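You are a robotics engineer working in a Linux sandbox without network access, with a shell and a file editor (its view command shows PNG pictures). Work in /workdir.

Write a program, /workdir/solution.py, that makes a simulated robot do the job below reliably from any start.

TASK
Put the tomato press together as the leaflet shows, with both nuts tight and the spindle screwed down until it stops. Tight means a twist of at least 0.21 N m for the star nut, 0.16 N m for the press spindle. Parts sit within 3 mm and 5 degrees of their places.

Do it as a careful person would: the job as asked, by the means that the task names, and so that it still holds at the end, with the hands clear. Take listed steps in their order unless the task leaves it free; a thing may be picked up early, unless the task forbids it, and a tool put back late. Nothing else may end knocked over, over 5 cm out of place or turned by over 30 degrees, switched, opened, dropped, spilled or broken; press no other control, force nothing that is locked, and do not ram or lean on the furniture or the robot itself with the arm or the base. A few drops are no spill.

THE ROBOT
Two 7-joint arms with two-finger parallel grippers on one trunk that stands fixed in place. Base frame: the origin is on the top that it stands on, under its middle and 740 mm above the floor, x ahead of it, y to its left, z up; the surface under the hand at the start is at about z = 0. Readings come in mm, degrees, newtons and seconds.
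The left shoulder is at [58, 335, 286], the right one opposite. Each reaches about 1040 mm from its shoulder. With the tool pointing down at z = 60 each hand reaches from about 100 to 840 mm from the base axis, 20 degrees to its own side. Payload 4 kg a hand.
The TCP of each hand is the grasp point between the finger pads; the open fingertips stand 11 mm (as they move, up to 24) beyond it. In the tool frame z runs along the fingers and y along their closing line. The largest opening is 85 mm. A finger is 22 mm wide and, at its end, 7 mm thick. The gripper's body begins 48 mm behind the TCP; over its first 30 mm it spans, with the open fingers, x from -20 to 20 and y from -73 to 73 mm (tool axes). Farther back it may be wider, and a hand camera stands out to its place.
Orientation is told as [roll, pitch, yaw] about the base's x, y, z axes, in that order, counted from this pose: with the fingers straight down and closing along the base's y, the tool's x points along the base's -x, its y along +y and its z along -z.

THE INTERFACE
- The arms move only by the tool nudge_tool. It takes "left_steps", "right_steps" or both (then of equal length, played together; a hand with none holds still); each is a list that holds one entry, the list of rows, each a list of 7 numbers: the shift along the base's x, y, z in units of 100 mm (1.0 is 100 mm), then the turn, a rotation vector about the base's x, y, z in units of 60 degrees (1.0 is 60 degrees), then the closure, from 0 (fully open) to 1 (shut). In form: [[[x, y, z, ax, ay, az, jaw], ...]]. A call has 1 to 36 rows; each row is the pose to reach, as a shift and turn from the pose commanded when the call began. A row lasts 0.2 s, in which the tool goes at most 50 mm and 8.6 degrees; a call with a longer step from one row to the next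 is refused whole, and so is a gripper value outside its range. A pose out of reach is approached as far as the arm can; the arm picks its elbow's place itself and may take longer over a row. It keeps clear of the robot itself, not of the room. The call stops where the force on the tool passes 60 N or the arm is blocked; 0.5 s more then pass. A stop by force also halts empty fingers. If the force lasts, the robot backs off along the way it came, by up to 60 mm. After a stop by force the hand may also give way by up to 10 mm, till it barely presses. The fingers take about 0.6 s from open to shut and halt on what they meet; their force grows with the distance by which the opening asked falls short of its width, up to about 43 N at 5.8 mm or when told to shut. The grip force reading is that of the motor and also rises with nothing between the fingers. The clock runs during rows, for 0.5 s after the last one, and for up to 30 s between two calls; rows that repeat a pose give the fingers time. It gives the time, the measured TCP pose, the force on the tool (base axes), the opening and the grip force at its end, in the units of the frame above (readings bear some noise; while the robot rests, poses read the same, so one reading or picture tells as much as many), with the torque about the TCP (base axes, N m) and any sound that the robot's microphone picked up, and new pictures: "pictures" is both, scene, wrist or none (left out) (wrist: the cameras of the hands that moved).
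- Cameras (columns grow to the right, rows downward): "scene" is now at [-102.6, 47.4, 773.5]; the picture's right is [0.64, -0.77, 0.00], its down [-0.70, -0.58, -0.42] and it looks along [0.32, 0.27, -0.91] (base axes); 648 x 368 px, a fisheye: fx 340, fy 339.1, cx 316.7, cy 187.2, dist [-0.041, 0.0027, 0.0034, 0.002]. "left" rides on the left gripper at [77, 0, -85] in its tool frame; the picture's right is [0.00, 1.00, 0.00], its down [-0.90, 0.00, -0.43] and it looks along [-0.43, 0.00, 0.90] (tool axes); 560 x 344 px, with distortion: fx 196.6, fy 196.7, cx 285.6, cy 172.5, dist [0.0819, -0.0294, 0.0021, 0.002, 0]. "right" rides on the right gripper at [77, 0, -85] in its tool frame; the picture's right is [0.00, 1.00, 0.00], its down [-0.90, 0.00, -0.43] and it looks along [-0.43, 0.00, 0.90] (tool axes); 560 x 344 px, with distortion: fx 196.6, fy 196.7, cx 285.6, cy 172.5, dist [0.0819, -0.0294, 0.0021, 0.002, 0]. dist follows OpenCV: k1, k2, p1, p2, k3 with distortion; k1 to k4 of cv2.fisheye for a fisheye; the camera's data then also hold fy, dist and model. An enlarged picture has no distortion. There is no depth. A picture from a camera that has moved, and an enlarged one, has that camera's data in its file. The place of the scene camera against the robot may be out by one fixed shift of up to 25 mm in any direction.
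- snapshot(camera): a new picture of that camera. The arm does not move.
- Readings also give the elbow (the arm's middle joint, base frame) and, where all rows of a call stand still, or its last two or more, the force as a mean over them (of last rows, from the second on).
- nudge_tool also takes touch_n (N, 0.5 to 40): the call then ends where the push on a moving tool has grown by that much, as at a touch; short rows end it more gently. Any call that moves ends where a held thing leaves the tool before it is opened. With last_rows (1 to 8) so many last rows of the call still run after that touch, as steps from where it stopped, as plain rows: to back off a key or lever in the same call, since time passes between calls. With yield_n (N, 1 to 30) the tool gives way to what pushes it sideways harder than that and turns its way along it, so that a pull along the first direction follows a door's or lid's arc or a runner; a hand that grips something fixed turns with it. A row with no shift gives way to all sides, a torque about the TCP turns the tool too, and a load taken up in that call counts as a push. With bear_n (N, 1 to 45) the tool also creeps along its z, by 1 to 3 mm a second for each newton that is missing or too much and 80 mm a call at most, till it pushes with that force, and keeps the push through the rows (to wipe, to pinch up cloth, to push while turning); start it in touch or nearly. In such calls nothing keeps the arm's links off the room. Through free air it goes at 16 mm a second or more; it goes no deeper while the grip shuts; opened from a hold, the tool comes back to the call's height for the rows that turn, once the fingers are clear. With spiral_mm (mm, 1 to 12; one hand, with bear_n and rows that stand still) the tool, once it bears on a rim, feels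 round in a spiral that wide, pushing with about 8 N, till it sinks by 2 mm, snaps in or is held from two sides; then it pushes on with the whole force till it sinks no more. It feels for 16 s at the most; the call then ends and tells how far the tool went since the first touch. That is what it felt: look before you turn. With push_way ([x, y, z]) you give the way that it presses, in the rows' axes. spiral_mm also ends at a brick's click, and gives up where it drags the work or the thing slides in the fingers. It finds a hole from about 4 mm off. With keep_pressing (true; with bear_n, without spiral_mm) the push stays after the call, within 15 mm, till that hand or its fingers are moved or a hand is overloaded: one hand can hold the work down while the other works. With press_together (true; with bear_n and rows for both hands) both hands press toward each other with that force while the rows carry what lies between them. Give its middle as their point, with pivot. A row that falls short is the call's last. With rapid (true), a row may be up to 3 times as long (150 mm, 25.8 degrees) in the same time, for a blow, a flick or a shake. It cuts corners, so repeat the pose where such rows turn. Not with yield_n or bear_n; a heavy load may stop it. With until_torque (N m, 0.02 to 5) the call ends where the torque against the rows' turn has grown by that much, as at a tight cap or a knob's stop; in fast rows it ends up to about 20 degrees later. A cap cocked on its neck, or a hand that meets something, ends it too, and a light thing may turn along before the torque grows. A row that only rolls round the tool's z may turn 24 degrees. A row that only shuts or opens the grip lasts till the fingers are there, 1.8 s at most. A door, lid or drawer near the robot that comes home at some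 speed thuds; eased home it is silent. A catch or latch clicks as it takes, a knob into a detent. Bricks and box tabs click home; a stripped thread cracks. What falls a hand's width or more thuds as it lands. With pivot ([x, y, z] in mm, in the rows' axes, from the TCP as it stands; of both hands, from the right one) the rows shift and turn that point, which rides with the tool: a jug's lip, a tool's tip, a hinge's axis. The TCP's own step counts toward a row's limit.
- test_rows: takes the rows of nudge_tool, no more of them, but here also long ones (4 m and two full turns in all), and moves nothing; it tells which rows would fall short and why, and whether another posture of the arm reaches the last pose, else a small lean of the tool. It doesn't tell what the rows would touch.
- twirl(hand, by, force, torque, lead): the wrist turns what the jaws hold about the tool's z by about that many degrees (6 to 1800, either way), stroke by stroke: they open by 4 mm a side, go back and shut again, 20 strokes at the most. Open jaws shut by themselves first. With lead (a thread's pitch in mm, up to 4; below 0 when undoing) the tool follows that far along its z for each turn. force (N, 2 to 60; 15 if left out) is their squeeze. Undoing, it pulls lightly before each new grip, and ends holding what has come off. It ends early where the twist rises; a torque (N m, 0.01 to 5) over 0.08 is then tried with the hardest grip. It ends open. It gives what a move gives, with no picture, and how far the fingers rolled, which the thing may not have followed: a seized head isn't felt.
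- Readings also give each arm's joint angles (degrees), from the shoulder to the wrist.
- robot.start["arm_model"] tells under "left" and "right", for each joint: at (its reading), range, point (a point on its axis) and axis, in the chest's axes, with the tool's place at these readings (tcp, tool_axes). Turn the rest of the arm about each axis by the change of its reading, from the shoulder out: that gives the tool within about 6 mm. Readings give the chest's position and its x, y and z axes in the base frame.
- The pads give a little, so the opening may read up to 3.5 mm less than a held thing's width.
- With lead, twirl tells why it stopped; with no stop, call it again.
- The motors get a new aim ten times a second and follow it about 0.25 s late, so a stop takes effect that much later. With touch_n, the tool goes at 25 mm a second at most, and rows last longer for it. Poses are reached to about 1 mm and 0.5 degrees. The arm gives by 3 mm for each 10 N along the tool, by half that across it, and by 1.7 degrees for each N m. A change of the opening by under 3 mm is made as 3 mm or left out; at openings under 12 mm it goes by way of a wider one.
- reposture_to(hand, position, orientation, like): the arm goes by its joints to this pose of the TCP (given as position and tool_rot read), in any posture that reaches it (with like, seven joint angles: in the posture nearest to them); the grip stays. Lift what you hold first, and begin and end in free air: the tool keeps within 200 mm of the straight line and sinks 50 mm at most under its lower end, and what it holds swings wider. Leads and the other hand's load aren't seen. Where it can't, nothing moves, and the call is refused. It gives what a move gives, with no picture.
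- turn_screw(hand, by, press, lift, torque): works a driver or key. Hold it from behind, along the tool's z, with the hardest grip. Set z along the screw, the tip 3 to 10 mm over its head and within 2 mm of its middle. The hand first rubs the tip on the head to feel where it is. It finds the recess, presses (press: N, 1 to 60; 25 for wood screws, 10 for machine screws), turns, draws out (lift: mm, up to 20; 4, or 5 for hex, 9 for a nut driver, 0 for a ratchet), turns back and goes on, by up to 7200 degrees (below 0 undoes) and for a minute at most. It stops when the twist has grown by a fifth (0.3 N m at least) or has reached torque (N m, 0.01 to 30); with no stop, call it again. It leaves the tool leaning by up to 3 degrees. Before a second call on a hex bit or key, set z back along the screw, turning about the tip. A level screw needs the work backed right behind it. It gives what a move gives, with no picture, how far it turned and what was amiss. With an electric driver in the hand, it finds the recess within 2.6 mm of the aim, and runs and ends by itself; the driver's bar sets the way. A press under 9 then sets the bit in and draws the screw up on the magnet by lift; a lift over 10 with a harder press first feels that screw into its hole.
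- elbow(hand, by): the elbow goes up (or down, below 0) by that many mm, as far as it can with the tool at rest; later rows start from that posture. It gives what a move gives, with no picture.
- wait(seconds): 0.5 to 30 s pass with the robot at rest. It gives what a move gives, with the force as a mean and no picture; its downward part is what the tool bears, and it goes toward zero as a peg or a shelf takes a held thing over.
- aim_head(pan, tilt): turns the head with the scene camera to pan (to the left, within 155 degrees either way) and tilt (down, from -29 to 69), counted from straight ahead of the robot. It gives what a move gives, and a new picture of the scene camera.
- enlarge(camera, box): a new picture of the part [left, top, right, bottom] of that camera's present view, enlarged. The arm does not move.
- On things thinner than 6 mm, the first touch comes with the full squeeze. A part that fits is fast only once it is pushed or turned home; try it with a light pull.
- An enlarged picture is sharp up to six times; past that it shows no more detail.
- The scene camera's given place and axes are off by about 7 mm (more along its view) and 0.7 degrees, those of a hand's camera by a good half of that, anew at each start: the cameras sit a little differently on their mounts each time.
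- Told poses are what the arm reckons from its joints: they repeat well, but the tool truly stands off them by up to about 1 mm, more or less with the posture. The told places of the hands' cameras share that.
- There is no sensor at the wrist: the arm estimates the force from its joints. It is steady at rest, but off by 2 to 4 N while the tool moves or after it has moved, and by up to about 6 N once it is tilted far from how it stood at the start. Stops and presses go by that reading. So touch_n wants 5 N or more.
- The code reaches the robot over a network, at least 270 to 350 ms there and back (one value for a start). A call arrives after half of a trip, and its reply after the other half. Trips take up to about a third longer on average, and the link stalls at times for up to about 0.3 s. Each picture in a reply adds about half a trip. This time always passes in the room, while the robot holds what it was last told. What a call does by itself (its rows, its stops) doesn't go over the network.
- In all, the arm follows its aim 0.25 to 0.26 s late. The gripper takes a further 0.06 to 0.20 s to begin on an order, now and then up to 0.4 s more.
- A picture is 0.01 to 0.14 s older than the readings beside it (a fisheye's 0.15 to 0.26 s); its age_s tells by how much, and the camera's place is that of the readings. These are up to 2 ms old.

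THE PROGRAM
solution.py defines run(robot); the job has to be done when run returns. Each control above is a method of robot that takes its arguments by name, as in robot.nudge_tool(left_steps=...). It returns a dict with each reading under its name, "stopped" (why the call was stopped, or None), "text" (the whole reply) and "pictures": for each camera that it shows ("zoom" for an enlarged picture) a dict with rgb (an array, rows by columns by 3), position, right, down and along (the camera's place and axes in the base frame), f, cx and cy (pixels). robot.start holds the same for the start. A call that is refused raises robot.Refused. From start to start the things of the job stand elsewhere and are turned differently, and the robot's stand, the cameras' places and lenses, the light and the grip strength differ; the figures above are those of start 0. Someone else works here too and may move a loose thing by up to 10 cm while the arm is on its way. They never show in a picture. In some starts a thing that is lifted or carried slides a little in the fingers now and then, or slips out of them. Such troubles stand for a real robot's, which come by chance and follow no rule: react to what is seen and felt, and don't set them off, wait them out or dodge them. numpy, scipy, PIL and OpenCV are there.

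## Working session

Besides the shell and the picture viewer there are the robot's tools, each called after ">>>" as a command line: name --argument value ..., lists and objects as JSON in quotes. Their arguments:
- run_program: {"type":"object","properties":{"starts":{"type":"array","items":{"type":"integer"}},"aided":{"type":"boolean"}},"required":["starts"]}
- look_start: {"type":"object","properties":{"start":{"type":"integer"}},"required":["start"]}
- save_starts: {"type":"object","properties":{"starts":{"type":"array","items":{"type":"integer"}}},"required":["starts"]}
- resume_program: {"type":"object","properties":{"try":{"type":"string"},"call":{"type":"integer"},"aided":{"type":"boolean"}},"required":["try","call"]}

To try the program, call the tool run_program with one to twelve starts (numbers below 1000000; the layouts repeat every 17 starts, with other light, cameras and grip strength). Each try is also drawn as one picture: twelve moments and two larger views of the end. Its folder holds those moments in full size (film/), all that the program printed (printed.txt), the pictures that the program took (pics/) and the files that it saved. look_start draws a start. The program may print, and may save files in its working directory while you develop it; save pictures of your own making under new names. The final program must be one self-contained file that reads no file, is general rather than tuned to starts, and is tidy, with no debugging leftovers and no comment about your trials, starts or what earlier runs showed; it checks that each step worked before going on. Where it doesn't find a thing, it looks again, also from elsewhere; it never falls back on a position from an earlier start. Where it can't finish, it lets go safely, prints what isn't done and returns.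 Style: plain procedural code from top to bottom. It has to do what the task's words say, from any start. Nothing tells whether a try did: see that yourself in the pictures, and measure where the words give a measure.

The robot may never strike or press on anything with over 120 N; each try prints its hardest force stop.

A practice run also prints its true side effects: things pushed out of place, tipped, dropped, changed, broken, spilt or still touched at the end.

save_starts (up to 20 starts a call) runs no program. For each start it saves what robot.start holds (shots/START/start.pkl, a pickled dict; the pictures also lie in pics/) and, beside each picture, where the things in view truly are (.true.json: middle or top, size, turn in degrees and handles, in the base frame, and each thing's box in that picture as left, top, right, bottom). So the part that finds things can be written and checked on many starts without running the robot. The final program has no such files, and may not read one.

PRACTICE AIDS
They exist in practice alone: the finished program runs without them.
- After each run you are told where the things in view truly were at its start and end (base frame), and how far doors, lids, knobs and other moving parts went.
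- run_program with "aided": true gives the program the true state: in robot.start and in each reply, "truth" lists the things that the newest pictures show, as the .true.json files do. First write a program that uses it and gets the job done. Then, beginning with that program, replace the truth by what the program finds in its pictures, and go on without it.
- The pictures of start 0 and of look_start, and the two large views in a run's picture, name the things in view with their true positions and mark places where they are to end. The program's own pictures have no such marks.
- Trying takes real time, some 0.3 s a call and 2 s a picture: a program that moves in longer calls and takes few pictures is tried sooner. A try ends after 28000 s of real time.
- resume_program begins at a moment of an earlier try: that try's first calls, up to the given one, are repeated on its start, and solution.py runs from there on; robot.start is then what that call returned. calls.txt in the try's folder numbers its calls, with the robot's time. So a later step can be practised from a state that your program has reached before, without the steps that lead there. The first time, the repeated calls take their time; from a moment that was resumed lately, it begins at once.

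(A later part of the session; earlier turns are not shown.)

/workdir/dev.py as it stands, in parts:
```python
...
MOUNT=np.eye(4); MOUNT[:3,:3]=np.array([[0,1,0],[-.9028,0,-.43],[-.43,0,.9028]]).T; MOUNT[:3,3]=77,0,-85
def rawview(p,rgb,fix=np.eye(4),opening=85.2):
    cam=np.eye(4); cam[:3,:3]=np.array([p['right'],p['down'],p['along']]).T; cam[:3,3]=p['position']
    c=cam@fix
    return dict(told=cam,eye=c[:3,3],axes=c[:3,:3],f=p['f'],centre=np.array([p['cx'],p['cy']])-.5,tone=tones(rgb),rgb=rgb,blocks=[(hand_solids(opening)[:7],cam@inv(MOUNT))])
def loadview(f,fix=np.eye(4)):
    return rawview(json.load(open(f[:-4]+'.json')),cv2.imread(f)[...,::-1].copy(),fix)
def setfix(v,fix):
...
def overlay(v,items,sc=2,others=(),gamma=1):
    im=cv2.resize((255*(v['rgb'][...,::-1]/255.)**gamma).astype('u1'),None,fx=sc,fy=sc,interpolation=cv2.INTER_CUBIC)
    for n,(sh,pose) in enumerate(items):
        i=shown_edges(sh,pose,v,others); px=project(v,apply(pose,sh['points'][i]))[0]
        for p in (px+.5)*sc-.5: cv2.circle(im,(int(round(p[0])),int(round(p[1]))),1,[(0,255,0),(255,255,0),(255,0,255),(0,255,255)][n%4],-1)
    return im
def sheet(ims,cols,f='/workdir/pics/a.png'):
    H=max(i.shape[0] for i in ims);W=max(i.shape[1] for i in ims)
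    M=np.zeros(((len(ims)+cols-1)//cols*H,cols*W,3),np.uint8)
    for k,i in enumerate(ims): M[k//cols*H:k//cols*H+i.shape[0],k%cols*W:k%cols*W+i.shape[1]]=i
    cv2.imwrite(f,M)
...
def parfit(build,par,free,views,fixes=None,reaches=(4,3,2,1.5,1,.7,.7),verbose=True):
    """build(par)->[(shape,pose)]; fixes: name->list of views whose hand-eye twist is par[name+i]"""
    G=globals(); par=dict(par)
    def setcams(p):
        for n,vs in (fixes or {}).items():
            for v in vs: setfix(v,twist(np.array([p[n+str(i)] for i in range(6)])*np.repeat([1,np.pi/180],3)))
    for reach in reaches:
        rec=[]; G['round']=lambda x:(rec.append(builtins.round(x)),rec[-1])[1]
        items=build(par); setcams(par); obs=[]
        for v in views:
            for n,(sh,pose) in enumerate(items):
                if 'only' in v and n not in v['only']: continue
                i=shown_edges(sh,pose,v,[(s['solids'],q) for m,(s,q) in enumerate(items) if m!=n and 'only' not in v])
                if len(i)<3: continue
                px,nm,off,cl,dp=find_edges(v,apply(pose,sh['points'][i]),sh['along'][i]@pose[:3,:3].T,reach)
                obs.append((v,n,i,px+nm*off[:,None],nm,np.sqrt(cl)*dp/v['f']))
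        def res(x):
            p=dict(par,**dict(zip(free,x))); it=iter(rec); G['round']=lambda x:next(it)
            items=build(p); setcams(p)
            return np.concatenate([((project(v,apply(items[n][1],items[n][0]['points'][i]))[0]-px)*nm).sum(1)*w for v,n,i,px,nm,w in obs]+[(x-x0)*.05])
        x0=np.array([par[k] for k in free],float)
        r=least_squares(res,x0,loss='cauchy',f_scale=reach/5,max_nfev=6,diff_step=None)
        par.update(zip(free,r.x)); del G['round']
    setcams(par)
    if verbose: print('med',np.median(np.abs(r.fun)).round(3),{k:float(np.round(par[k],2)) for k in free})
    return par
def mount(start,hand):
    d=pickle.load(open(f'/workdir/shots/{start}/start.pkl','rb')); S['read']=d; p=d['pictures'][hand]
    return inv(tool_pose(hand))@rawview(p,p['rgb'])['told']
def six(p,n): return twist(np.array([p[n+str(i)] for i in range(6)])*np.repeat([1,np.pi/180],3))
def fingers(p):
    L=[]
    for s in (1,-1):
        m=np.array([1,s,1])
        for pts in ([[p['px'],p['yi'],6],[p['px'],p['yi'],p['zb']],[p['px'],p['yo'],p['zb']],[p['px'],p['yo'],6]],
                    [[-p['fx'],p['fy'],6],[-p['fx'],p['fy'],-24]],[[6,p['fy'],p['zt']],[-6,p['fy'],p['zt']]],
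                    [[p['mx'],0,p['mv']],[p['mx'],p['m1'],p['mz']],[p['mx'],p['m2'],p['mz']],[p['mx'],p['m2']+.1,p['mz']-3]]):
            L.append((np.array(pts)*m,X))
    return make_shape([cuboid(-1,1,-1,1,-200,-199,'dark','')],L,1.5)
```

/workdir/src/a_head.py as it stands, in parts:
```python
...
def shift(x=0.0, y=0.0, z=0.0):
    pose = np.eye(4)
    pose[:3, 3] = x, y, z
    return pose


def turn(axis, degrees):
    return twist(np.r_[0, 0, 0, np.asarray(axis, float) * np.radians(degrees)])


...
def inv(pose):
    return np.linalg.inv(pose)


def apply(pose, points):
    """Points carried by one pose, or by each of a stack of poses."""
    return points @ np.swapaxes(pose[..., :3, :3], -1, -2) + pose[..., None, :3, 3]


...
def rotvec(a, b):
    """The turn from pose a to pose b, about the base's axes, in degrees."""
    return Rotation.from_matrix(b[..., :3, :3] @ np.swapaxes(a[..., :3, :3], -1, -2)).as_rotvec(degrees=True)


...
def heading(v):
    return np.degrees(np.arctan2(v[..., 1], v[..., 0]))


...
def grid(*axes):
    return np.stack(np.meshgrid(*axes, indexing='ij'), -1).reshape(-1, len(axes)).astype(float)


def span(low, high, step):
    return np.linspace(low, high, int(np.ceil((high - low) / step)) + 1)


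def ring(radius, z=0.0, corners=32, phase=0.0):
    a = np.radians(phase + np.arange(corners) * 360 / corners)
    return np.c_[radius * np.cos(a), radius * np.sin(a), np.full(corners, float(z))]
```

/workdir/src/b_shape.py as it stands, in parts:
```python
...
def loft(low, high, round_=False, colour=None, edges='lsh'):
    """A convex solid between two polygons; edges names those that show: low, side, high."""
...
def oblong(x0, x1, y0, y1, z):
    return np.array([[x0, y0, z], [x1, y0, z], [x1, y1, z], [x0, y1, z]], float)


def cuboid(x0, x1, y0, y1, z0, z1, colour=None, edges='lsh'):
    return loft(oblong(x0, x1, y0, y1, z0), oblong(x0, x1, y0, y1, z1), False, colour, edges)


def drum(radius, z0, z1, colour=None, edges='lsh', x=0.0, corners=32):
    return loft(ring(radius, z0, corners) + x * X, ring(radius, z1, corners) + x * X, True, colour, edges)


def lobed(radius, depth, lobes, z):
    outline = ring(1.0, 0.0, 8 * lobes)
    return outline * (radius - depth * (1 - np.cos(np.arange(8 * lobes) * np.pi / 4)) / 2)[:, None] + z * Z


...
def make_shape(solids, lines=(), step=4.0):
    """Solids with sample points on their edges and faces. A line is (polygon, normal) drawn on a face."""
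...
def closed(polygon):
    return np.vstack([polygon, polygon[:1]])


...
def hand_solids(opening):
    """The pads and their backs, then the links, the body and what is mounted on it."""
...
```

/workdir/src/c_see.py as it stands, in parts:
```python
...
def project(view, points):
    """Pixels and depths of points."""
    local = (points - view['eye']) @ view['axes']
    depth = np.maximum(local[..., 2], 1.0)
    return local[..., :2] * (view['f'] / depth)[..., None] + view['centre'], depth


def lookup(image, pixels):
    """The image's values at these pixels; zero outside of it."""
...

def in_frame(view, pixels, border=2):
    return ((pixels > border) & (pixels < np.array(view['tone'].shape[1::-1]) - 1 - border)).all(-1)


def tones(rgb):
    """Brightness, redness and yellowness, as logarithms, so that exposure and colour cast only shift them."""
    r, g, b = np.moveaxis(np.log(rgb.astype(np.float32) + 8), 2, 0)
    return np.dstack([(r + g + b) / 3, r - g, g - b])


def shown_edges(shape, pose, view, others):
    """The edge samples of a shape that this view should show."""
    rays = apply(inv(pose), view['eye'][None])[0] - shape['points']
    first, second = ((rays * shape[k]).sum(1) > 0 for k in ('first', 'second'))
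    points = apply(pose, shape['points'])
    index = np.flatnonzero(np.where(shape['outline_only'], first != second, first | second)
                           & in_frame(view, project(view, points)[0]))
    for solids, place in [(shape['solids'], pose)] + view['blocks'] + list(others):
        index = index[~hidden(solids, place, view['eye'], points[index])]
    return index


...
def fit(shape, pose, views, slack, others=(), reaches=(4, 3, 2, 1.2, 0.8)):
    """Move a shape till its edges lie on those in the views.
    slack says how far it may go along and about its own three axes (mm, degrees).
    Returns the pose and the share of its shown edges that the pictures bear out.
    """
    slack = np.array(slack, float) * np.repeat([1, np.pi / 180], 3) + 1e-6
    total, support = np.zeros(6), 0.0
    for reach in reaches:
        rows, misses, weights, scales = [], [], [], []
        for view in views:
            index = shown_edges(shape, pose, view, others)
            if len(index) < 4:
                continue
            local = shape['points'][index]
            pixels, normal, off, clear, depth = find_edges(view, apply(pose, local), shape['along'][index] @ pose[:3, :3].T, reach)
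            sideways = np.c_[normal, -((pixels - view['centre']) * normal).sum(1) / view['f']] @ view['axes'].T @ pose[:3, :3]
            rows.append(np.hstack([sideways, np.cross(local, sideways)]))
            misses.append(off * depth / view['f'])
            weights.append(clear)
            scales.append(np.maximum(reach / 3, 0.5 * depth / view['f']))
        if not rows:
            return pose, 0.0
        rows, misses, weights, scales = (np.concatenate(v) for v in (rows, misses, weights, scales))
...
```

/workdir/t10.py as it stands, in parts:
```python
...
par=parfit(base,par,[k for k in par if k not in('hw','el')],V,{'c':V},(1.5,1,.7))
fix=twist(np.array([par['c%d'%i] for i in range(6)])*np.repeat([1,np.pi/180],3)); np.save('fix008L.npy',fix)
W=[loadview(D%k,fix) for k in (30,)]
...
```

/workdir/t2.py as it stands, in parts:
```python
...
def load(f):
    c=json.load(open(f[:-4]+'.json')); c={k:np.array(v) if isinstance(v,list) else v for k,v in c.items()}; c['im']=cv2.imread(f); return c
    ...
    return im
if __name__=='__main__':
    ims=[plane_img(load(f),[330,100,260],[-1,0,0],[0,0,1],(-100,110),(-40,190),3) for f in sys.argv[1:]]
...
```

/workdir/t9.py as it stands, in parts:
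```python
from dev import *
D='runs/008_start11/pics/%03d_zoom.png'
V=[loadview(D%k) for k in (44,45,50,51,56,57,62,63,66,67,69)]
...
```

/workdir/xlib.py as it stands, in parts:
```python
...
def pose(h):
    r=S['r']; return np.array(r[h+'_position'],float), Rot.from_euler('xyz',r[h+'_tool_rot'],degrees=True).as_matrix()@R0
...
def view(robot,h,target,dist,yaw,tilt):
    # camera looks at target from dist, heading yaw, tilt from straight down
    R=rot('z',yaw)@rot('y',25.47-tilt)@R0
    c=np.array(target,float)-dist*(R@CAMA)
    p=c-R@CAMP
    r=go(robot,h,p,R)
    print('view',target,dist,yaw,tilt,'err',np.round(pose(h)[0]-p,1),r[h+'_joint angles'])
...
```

View /workdir/pics/a.png

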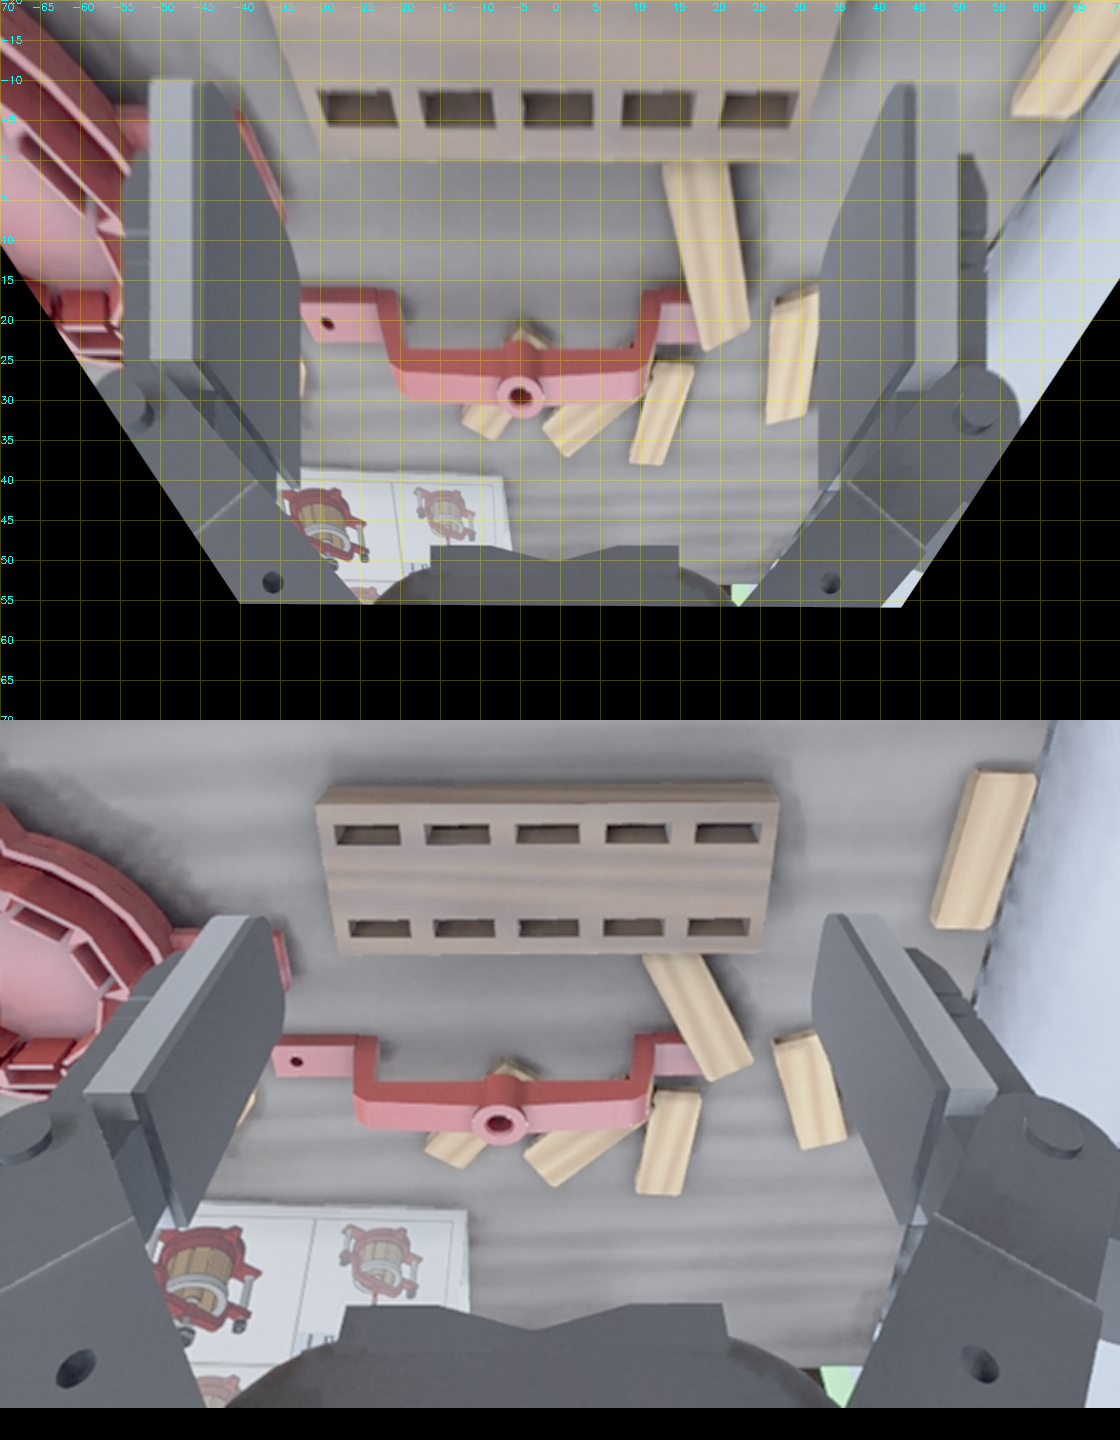

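```bash
cd /workdir && cat >> src/c_see.py <<'EOF'


def edge_maps(view, slop):
    """For each of eight directions, how clear an edge that runs that way is within slop pixels."""
    if slop not in view:
        tone = cv2.GaussianBlur(view['tone'], (0, 0), 0.6)
        gx, gy = (cv2.Sobel(tone, cv2.CV_32F, a, 1 - a, scale=0.25) for a in (1, 0))
        way = np.arctan2(2 * (gx * gy).sum(2), (gx * gx - gy * gy).sum(2)) / 2
        slope = np.sqrt((gx * gx + gy * gy).sum(2))
        rows, columns = np.indices(slope.shape, np.float32)
        for side in (1, -1):
            beside = cv2.remap(slope, columns + side * np.cos(way), rows + side * np.sin(way), cv2.INTER_LINEAR)
            way = np.where(slope >= beside, way, way + 10)
        clear = slope / (slope + 0.12) * (slope > 0.04) * (way < 5)
        maps = []
        for k in range(8):
            sharp = best = clear * np.maximum(-np.cos(2 * (way % 10 - 10 * (way % 10 > 5)) - k * np.pi / 4), 0) ** 3
            for n in range(1, slop + 1):
                sharp = cv2.dilate(sharp, cv2.getStructuringElement(cv2.MORPH_CROSS if n % 2 else cv2.MORPH_RECT, (3, 3)))
                best = np.maximum(best, sharp * (1 - 0.6 * (n / slop) ** 2))
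            maps.append(best)
        view[slop] = (255 * np.array(maps)).astype(np.uint8)
    return view[slop]
EOF
cat > t12.py <<'EOF'
from dev import *
import sys
d=pickle.load(open('runs/007_start4/survey.pkl','rb'))
ims=[cv2.imdecode(q['rgb'],1)[...,::-1] for q in d['pics'] if q['tag']=='survey']
d=pickle.load(open('runs/007_start12/survey.pkl','rb'))
ims+=[cv2.imdecode(q['rgb'],1)[...,::-1] for q in d['pics'] if q['tag']=='survey']
sheet([ims[k] for k in (0,4,5,6,7,8,11,12,13,14,15,1)],3)
EOF
python3 t12.py
```

```text
(no output)
```

View /workdir/pics/a.png

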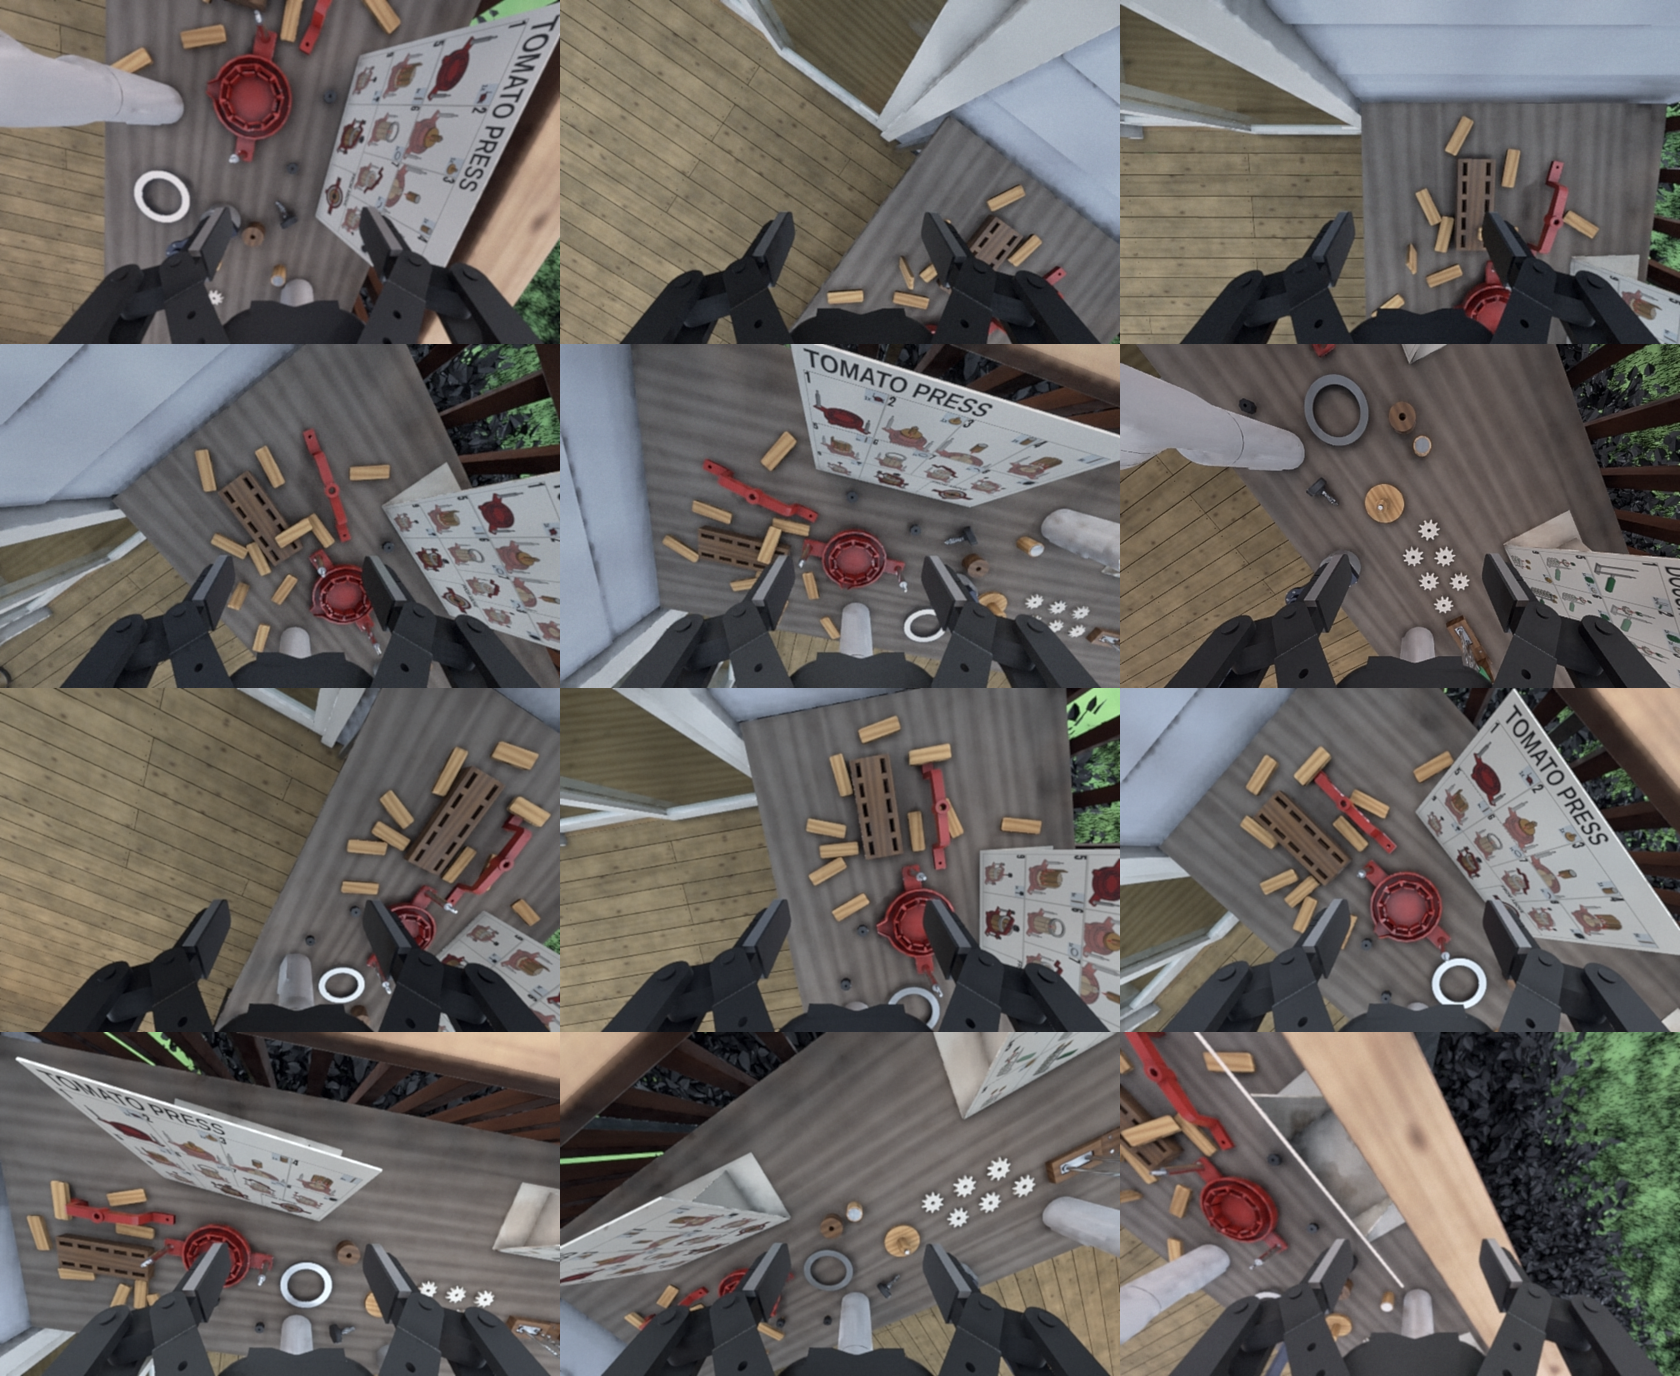

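```bash
cd /workdir && python3 - <<'EOF'
s=open('src/c_see.py').read()
s=s[:s.index('def edge_maps')]+'''def edge_maps(view, slop):
    """For each of eight directions, how clear an edge that runs that way is within slop pixels."""
    if slop not in view:
        tone = cv2.GaussianBlur(view['tone'], (0, 0), 0.6)
        gx, gy = (cv2.Sobel(tone, cv2.CV_32F, a, 1 - a, scale=0.25) for a in (1, 0))
        across = np.arctan2(2 * (gx * gy).sum(2), (gx * gx - gy * gy).sum(2)) / 2
        slope = np.sqrt((gx * gx + gy * gy).sum(2))
        clear = slope / (slope + 0.12) * (slope > 0.04)
        rows, columns = np.indices(slope.shape, np.float32)
        for side in (1, -1):
            clear *= slope >= cv2.remap(slope, columns + side * np.cos(across), rows + side * np.sin(across), cv2.INTER_LINEAR)
        maps = []
        for k in range(8):
            spread = best = (255 * clear * np.maximum(-np.cos(2 * across - k * np.pi / 4), 0) ** 3).astype(np.uint8)
            for n in range(1, slop + 1):
                spread = cv2.dilate(spread, cv2.getStructuringElement(cv2.MORPH_CROSS if n % 2 else cv2.MORPH_RECT, (3, 3)))
                best = np.maximum(best, cv2.convertScaleAbs(spread, alpha=1 - 0.6 * (n / (slop + 0.5)) ** 2))
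            maps.append(best)
        view[slop] = np.array(maps)
    return view[slop]


def edge_scores(shape, pose, shifts, view, slop, samples=80):
    """How well the view's edges bear out the shape at this pose, moved by each of the shifts, and how much of it shows."""
    index = shown_edges(shape, pose, view)
    if len(index) < 4:
        return np.zeros(len(shifts)), np.zeros(len(shifts))
    index = index[np.linspace(0, len(index) - 1, min(samples, len(index))).astype(int)]
    points = apply(pose, shape['points'][index])
    way = project(view, points + shape['along'][index] @ pose[:3, :3].T)[0] - project(view, points)[0]
    bins = np.round(heading(way) / 22.5).astype(int) % 8
    local = ((points - view['eye']) @ view['axes']).astype(np.float32) + (shifts @ view['axes']).astype(np.float32)[:, None]
    scale = np.float32(view['f']) / np.maximum(local[..., 2], 1)
    u, v = ((local[..., k] * scale + np.float32(view['centre'][k] + 0.5)).astype(np.int32).clip(0, size - 1)
            for k, size in enumerate(view['tone'].shape[1::-1]))
    shown = view['open'][v, u]
    return (edge_maps(view, slop)[bins, v, u] * shown).sum(1) / (255 * np.maximum(shown.sum(1), 1)), shown.mean(1)
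'''
s=s.replace('''def shown_edges(shape, pose, view, others):
    """The edge samples of a shape that this view should show."""''','''def shown_edges(shape, pose, view, others=()):
    """The edge samples of a shape that face this view and that neither it nor the others hide."""''')
s=s.replace('''    index = np.flatnonzero(np.where(shape['outline_only'], first != second, first | second)
                           & in_frame(view, project(view, points)[0]))
    for solids, place in [(shape['solids'], pose)] + view['blocks'] + list(others):
''','''    index = np.flatnonzero(np.where(shape['outline_only'], first != second, first | second))
    for solids, place in [(shape['solids'], pose)] * (len(shape['solids']) > 1) + list(others):
''')
s=s.replace('''def in_frame(view, pixels, border=2):
    return ((pixels > border) & (pixels < np.array(view['tone'].shape[1::-1]) - 1 - border)).all(-1)
''','''def in_sight(view, points):
    """Which points lie within the picture and clear of the hand."""
    return lookup(view['open'], project(view, points)[0]) > 0
''')
s=s.replace('''            index = shown_edges(shape, pose, view, others)
            if len(index) < 4:
                continue
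            local''','''            index = shown_edges(shape, pose, view, others)
            index = index[in_sight(view, apply(pose, shape['points'][index]))]
            if len(index) < 4:
                continue
            local''')
s=s.replace('''def shown_edges''','''def outline_mask(view, solids, pose, grow=0):
    """The pixels that these solids cover."""
    mask = np.zeros(view['tone'].shape[:2], np.uint8)
    for solid in solids:
        pixels = project(view, apply(pose, np.vstack([solid['low'], solid['high']])))[0]
        cv2.fillConvexPoly(mask, cv2.convexHull(np.round(pixels.clip(-9000, 9000)).astype(np.int32)), 1)
    return cv2.dilate(mask, np.ones((2 * grow + 1,) * 2, np.uint8))


def shown_edges''')
open('src/c_see.py','w').write(s)
s=open('dev.py').read()
s=s.replace('''    return dict(told=cam,eye=c[:3,3],axes=c[:3,:3],f=p['f'],centre=np.array([p['cx'],p['cy']])-.5,tone=tones(rgb),rgb=rgb,blocks=[(hand_solids(opening)[:7],cam@inv(MOUNT))])''',
'''    v=dict(told=cam,eye=c[:3,3],axes=c[:3,:3],f=p['f'],centre=np.array([p['cx'],p['cy']])-.5,tone=tones(rgb),rgb=rgb)
    v['open']=np.pad(np.ones((340,556),np.uint8),2)
    if opening is not None: v['open']&=1-outline_mask(v,hand_solids(opening)[:7],c@inv(MOUNT),3)
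    return v''')
s=s.replace('''def loadview(f,fix=np.eye(4)):
    return rawview(json.load(open(f[:-4]+'.json')),cv2.imread(f)[...,::-1].copy(),fix)''','''def loadview(f,fix=np.eye(4),opening=85.2):
    return rawview(json.load(open(f[:-4]+'.json')),cv2.imread(f)[...,::-1].copy(),fix,opening)''')
s=s.replace('''i=shown_edges(sh,pose,v,others); px''','''i=shown_edges(sh,pose,v,others); i=i[in_sight(v,apply(pose,sh['points'][i]))] if len(i) else i; px''')
s=s.replace('''                if len(i)<3: continue
''','''                if len(i): i=i[in_sight(v,apply(pose,sh['points'][i]))]
                if len(i)<3: continue
''')
s=s[:s.index('def fingers')]+'''def fingers(p):
    L=[]
    for s in (1,-1):
        m=np.array([1,s,1])
        for pts in ([[11,p['yi'],6],[11,p['yi'],p['zb']],[11,p['yo'],p['zb']],[11,p['yo'],p['zt']],[11,p['yi'],p['zt']]],
                    [[-11,p['fy'],6],[-11,p['fy'],-20]],[[7,p['fy'],p['zf']],[-6,p['fy'],p['zf']]],
                    [[11,0,p['mv']],[11,p['m1'],p['mz']],[11,p['m2'],p['mz']],[11,p['m2'],p['mz']-2.5]]):
            L.append((np.array(pts)*m,X))
        L.append((closed(ring(p['hr'],0,8))[:,[2,0,1]]+[11,s*p['hy'],p['hz']],X))
    return make_shape([cuboid(-1,1,-1,1,-200,-199,'dark','')],L,1.5)
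'''
open('dev.py','w').write(s)
EOF
cat > t11.py <<'EOF'
from dev import *
D='runs/008_start11/pics/%03d_zoom.png'
P=[]
for k,h in ((30,'left'),(1,'right')):
    v=loadview(D%k,opening=None); P.append((v,v['told']@inv(mount(11,h))))
for r in ('007_start4','007_start12'):
    d=pickle.load(open(f'runs/{r}/survey.pkl','rb')); P+=[(rawview(q,cv2.imdecode(q['rgb'],1),opening=None),q['tool']) for q in d['pics'] if q['tag']=='fingers']
p=dict(yi=44.2,yo=49.6,zb=-26.3,fy=42.6,zt=8,zf=11,mv=-50.8,mz=-48.9,m1=7.5,m2=15.2,hr=1.2,hy=34.3,hz=-53.5)
sh=fingers(p); G=grid(*[span(-7,7,.7)]*3); fx={}
for n,(v,tool) in enumerate(P):
    t=time.time(); s,_=edge_scores(sh,tool,G@tool[:3,:3].T,v,3,200); k=s.argmax()
    T,su=fit(sh,tool@shift(*G[k]),[v],[2,2,2,.3,.3,.3],reaches=(1,.7,.5,.4))
    f=inv(v['told'])@tool@inv(T)@v['told']; print(G[k],s[k].round(2),su,f[:3,3],rotvec(np.eye(4),f),time.time()-t)
    p.update({'abcdef'[n]+str(i):x for i,x in enumerate(np.r_[f[:3,3],rotvec(np.eye(4),f)])}); v['only']=[n]
free=['yi','yo','zb','zt','zf','mv','mz','m1','m2','hr','hy','hz']+[c+str(i) for c in 'abcdef' for i in range(6)]
def B(p): sh=fingers(p); return [(sh,t) for v,t in P]
p=parfit(B,p,free,[v for v,t in P],{'abcdef'[n]:[P[n][0]] for n in range(6)},(.8,.6,.5,.4))
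pickle.dump(p,open('fingpar.pkl','wb'))
sheet([overlay(v,[(fingers(p),t)],1.4,gamma=.6) for v,t in P],2)
EOF
python3 t11.py
```

```text
[ 4.2 -2.8  2.1] 0.63 0.9747474747474747 [2.75 5.1  0.09] [0.07 0.18 0.12] 0.14125490188598633
[ 1.4 -2.1  4.9] 0.61 0.9646464646464646 [ 1.82  3.27 -3.74] [-0.08  0.14  0.08] 0.10457444190979004
[-1.4 -0.7  6.3] 0.6 0.9797979797979798 [ 0.65  1.55 -5.69] [-0.08 -0.04  0.11] 0.09171104431152344
[-3.5  0.7  3.5] 0.64 0.9947368421052631 [-0.72 -1.69 -4.82] [ 0.05  0.11 -0.07] 0.09079837799072266
[-0.7  0.7  0.7] 0.66 0.9728260869565217 [-0.36 -0.09 -1.14] [ 0.   -0.18  0.02] 0.09474778175354004
[ 0.   0.7 -0.7] 0.64 1.0 [-0.69 -0.14  0.26] [ 0.14 -0.06 -0.14] 0.09592676162719727
med 0.019 {'yi': 43.97, 'yo': 49.14, 'zb': -26.46, 'zt': 7.32, 'zf': 11.06, 'mv': -50.97, 'mz': -48.89, 'm1': 7.83, 'm2': 15.12, 'hr': 1.33, 'hy': 33.67, 'hz': -53.47, 'a0': 2.85, 'a1': 5.23, 'a2': 0.42, 'a3': -0.05, 'a4': 0.17, 'a5': 0.24, 'b0': 0.87, 'b1': 3.4, 'b2': -3.45, 'b3': -0.14, 'b4': 0.53, 'b5': -0.13, 'c0': 1.94, 'c1': 1.51, 'c2': -5.22, 'c3': -0.34, 'c4': -0.52, 'c5': 0.5, 'd0': -1.18, 'd1': -1.04, 'd2': -4.52, 'd3': 0.24, 'd4': 0.29, 'd5': -0.21, 'e0': 1.1, 'e1': -0.1, 'e2': -0.76, 'e3': -0.18, 'e4': -0.75, 'e5': 0.42, 'f0': -0.75, 'f1': 0.54, 'f2': 0.52, 'f3': 0.37, 'f4': -0.05, 'f5': -0.2}
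```

View /workdir/pics/a.png

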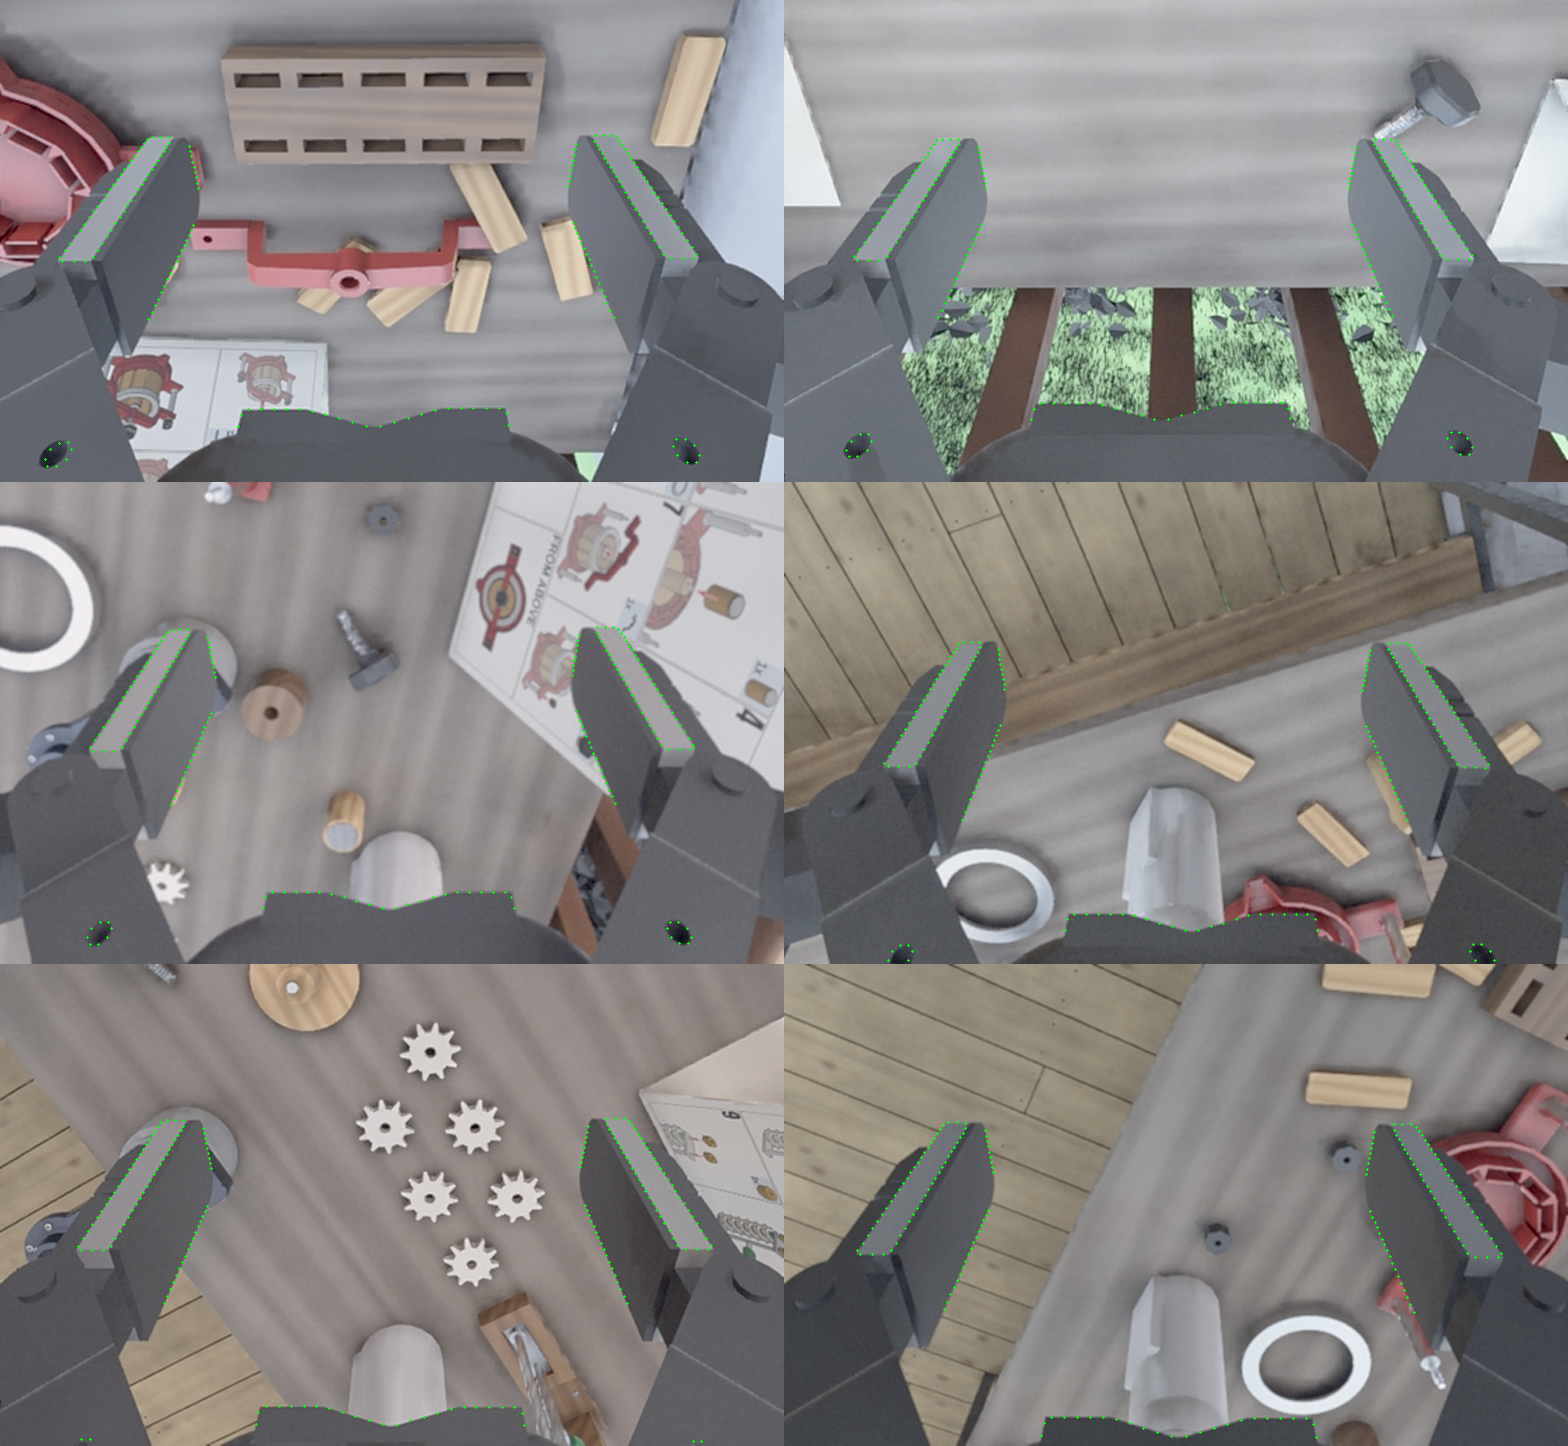

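```bash
cd /workdir && python3 - <<'EOF'
import pickle,json
d=pickle.load(open('shots/11/start.pkl','rb')); print(d['arm_model']['left']['range'],d['arm_model']['left']['point'],d['arm_model']['left']['at'])
T={}
for c in ['scene','left','right']:
    for t in json.load(open(f'shots/11/pics/000_{c}.true.json'))['things']: T[(t['name'],tuple(t['centre']))]=t
for k,t in sorted(T.items()): print(t['name'],t['centre'],t['yaw'],t['tilt'])
EOF
cat > t13.py <<'EOF'
from dev import *
D='runs/008_start11/pics/%03d_zoom.png'
fp=pickle.load(open('fingpar.pkl','rb')); R=six(fp,'b')@shift(-.3,-1,-.6); L=np.load('fix008L.npy')
V={k:loadview(D%k,R if k<30 else L) for k in (1,6,11,16,19,23,25,30,32,36,39,41,44,50,56,62,66,69,72)}
def place(sh,pose,v,r=25,slop=4):
    G=grid(span(-r,r,1.5),span(-r,r,1.5),[0]); s,_=edge_scores(sh,pose,G,v,slop); print('place',s.max().round(2),(pose[:3,3]+G[s.argmax()])); return pose[:2,3]+G[s.argmax()][:2]
def hit(v,px,z):
    r=v['axes']@np.r_[(np.array(px)-v['centre'])/v['f'],1]; return v['eye']+r*(z-v['eye'][2])/r[2]
def crop(v,items,sc=None):
    px=np.vstack([project(v,apply(T,s['corners']))[0] for s,T in items]); lo=(px.min(0)-8).clip(0,[500,300]).astype(int); hi=(px.max(0)+8).clip(20,[560,344]).astype(int)
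    sc=min(420/(hi-lo)[0],330/(hi-lo)[1]); im=overlay(v,items,sc,gamma=.7); return im[int(lo[1]*sc):int(hi[1]*sc),int(lo[0]*sc):int(hi[0]*sc)]
def circle(r,z,n=16): return (closed(ring(r,z,n)),Z)
def star(r,d,n,z0,z1,col='dark',edges='lsh'):
    return loft(ring(r-d/2,z0),ring(r-d/2,z1),True,col,'s')
if __name__=='__main__':
    ims=[]
    def block(p): return [(make_shape([drum(p['r'],0,p['h'],'wood'),drum(p['r2'],p['h'],p['h2'],'steel','sh')],step=2),shift(p['x'],p['y']))]
    p=dict(r=20,h=44,r2=16,h2=45,x=382,y=30); p['x'],p['y']=place(*block(p)[0],V[16]); p=parfit(block,p,list(p),[V[6],V[16]],None,(2,1.5,1,.7)); ims+=[crop(V[k],block(p)) for k in (6,16)]
    def holder(p): return [(make_shape([drum(p['r'],0,p['h'],'brown')],[circle(p['r2'],p['h'])],step=2),shift(p['x'],p['y']))]
    c=hit(V[19],(221,196),35); p=dict(r=27,h=35,r2=7,x=c[0],y=c[1]); p['x'],p['y']=place(*holder(p)[0],V[19]); p=parfit(holder,p,list(p),[V[6],V[19],V[16]],None,(4,3,2,1.5,1,.7)); ims+=[crop(V[k],holder(p)) for k in (6,19)]
    def nut(p): return [(make_shape([drum(p['rb'],0,p['hb'],'brass','ls'),drum(p['r']-p['d']/2,p['hb'],p['h'],'dark','sl')],[(closed(lobed(p['r'],p['d'],8,p['h'])),Z),circle(p['r2'],p['h'])],step=1.5),shift(p['x'],p['y'])@turn(Z,p['a']))]
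    c=hit(V[23],(205,214),22); p=dict(rb=9,hb=7,r=15,d=1.5,h=22,r2=4,x=c[0],y=c[1],a=10); p=parfit(nut,p,list(p),[V[6],V[19],V[23]],None,(2,1.5,1,.7,.5)); ims+=[crop(V[k],nut(p)) for k in (19,23)]
    def hoop(p): return [(make_shape([drum(p['r'],0,p['h'],None)],[circle(p['r2'],p['h'],32)],step=4),shift(p['x'],p['y']))]
    c=hit(V[6],(400,124),16); p=dict(r=74,h=16,r2=55,x=c[0],y=c[1]); p['x'],p['y']=place(*hoop(p)[0],V[6]); p=parfit(hoop,p,list(p),[V[6],V[44],V[56]],None,(4,3,2,1.5,1,.7)); ims+=[crop(V[k],hoop(p)) for k in (6,)]
    def stave(p):
        w,t,l,c,e=p['w'],p['t'],p['l'],p['c'],p['e']
        so=[cuboid(-w,w,-t,t,-l+e,l-e,'wood')]+[loft(oblong(-w,w,-t,t,s*(l-e)),oblong(-w+c,w-c,-t+c,t-c,s*l),edges='sh') for s in (1,-1)]
        return [(make_shape(so,step=2),shift(p['x'],p['y'],p['t'])@turn(Z,p['a'])@turn(X,90))]
    a,b=hit(V[32],(140,224),10),hit(V[32],(372,60),10); c=(a+b)/2; p=dict(w=16,t=5,l=50,c=2,e=4,x=c[0],y=c[1],a=heading(b-a)+90); p=parfit(stave,p,list(p),[V[32],V[30],V[36]],None,(4,3,2,1.5,1,.7,.5)); ims+=[crop(V[k],stave(p)) for k in (32,30)]
    def rack(p):
        L=[(closed(oblong(i*p['px']-p['sw'],i*p['px']+p['sw'],s*p['py']-p['st'],s*p['py']+p['st'],p['h'])),Z) for i in range(-2,3) for s in (1,-1)]
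        return [(make_shape([cuboid(-p['l'],p['l'],-p['w'],p['w'],0,p['h'],'brown')],L,step=4),shift(p['x'],p['y'])@turn(Z,p['a']))]
    c=hit(V[30],(274,79),26); p=dict(l=125,w=45,h=26,px=50,py=27,sw=18,st=6,x=c[0],y=c[1],a=90); p=parfit(rack,p,list(p),[V[30],V[36],V[39],V[41]],None,(6,4,3,2,1.5,1,.7)); ims+=[crop(V[k],rack(p)) for k in (30,36)]
    sheet(ims,4)
EOF
python3 t13.py
```

```text
[[-175.0, 175.0], [-126.0, 126.0], [-175.0, 175.0], [2.0, 145.0], [-175.0, 175.0], [-117.0, 117.0], [-175.0, 175.0]] [[60.0, 330.0, -128.3], [55.2, 332.5, 0.0], [93.7, 419.2, 187.9], [143.8, 504.1, 373.9], [97.2, 704.4, 339.2], [70.7, 805.5, 322.5], [70.7, 805.7, 155.1]] [-62.19, 26.72, 42.88, 79.26, -18.03, 80.91, -75.2]
basket hoop [200.0, 226.0, 8.0] -84.0 0
basket stave [0.0, 706.0, 5.0] -164.0 90
basket stave [42.0, 905.0, 5.0] -66.0 90
basket stave [65.0, 487.0, 5.0] 138.0 90
basket stave [207.0, 1046.0, 5.0] -92.0 90
basket stave [313.0, 892.0, 12.0] 117.0 82
basket stave [391.0, 974.0, 5.0] -72.0 90
basket stave [410.0, 751.0, 5.0] 54.0 90
basket stave [421.0, 824.0, 10.0] -134.0 90
basket stave [422.0, 561.0, 5.0] 57.0 90
basket stave [438.0, 880.0, 5.0] 85.0 90
press base [266.0, 490.0, 56.0] -90.0 0
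press yoke [355.0, 770.0, 32.0] -90.0 0
pressing plate [218.0, 26.0, 34.0] -20.0 0
star nut [326.0, 248.0, 11.0] 7.0 0
thrust block [382.0, 30.0, 23.0] -48.0 0
place 0.53 [380.53  27.06   0.  ]
med 0.049 {'r': 19.94, 'h': 42.69, 'r2': 16.95, 'h2': 44.5, 'x': 381.09, 'y': 28.28}
place 0.29 [344.88 137.01   0.  ]
med 0.203 {'r': 30.02, 'h': 34.99, 'r2': 7.75, 'x': 347.64, 'y': 136.58}
med 0.125 {'rb': 8.52, 'hb': 8.04, 'r': 13.47, 'd': -1.34, 'h': 22.08, 'r2': 3.89, 'x': 325.42, 'y': 245.3, 'a': 6.99}
place 0.66 [199.38 223.59   0.  ]
med 0.31 {'r': 75.72, 'h': 15.98, 'r2': 56.47, 'x': 198.02, 'y': 224.01}
med 0.0 {'w': 16.5, 't': 6.43, 'l': 50.36, 'c': 1.97, 'e': 3.58, 'x': 42.04, 'y': 901.68, 'a': -66.31}
med 0.066 {'l': 121.66, 'w': 44.69, 'h': 26.13, 'px': 48.0, 'py': 26.51, 'sw': 17.2, 'st': 5.99, 'x': 209.07, 'y': 799.39, 'a': 89.89}
```

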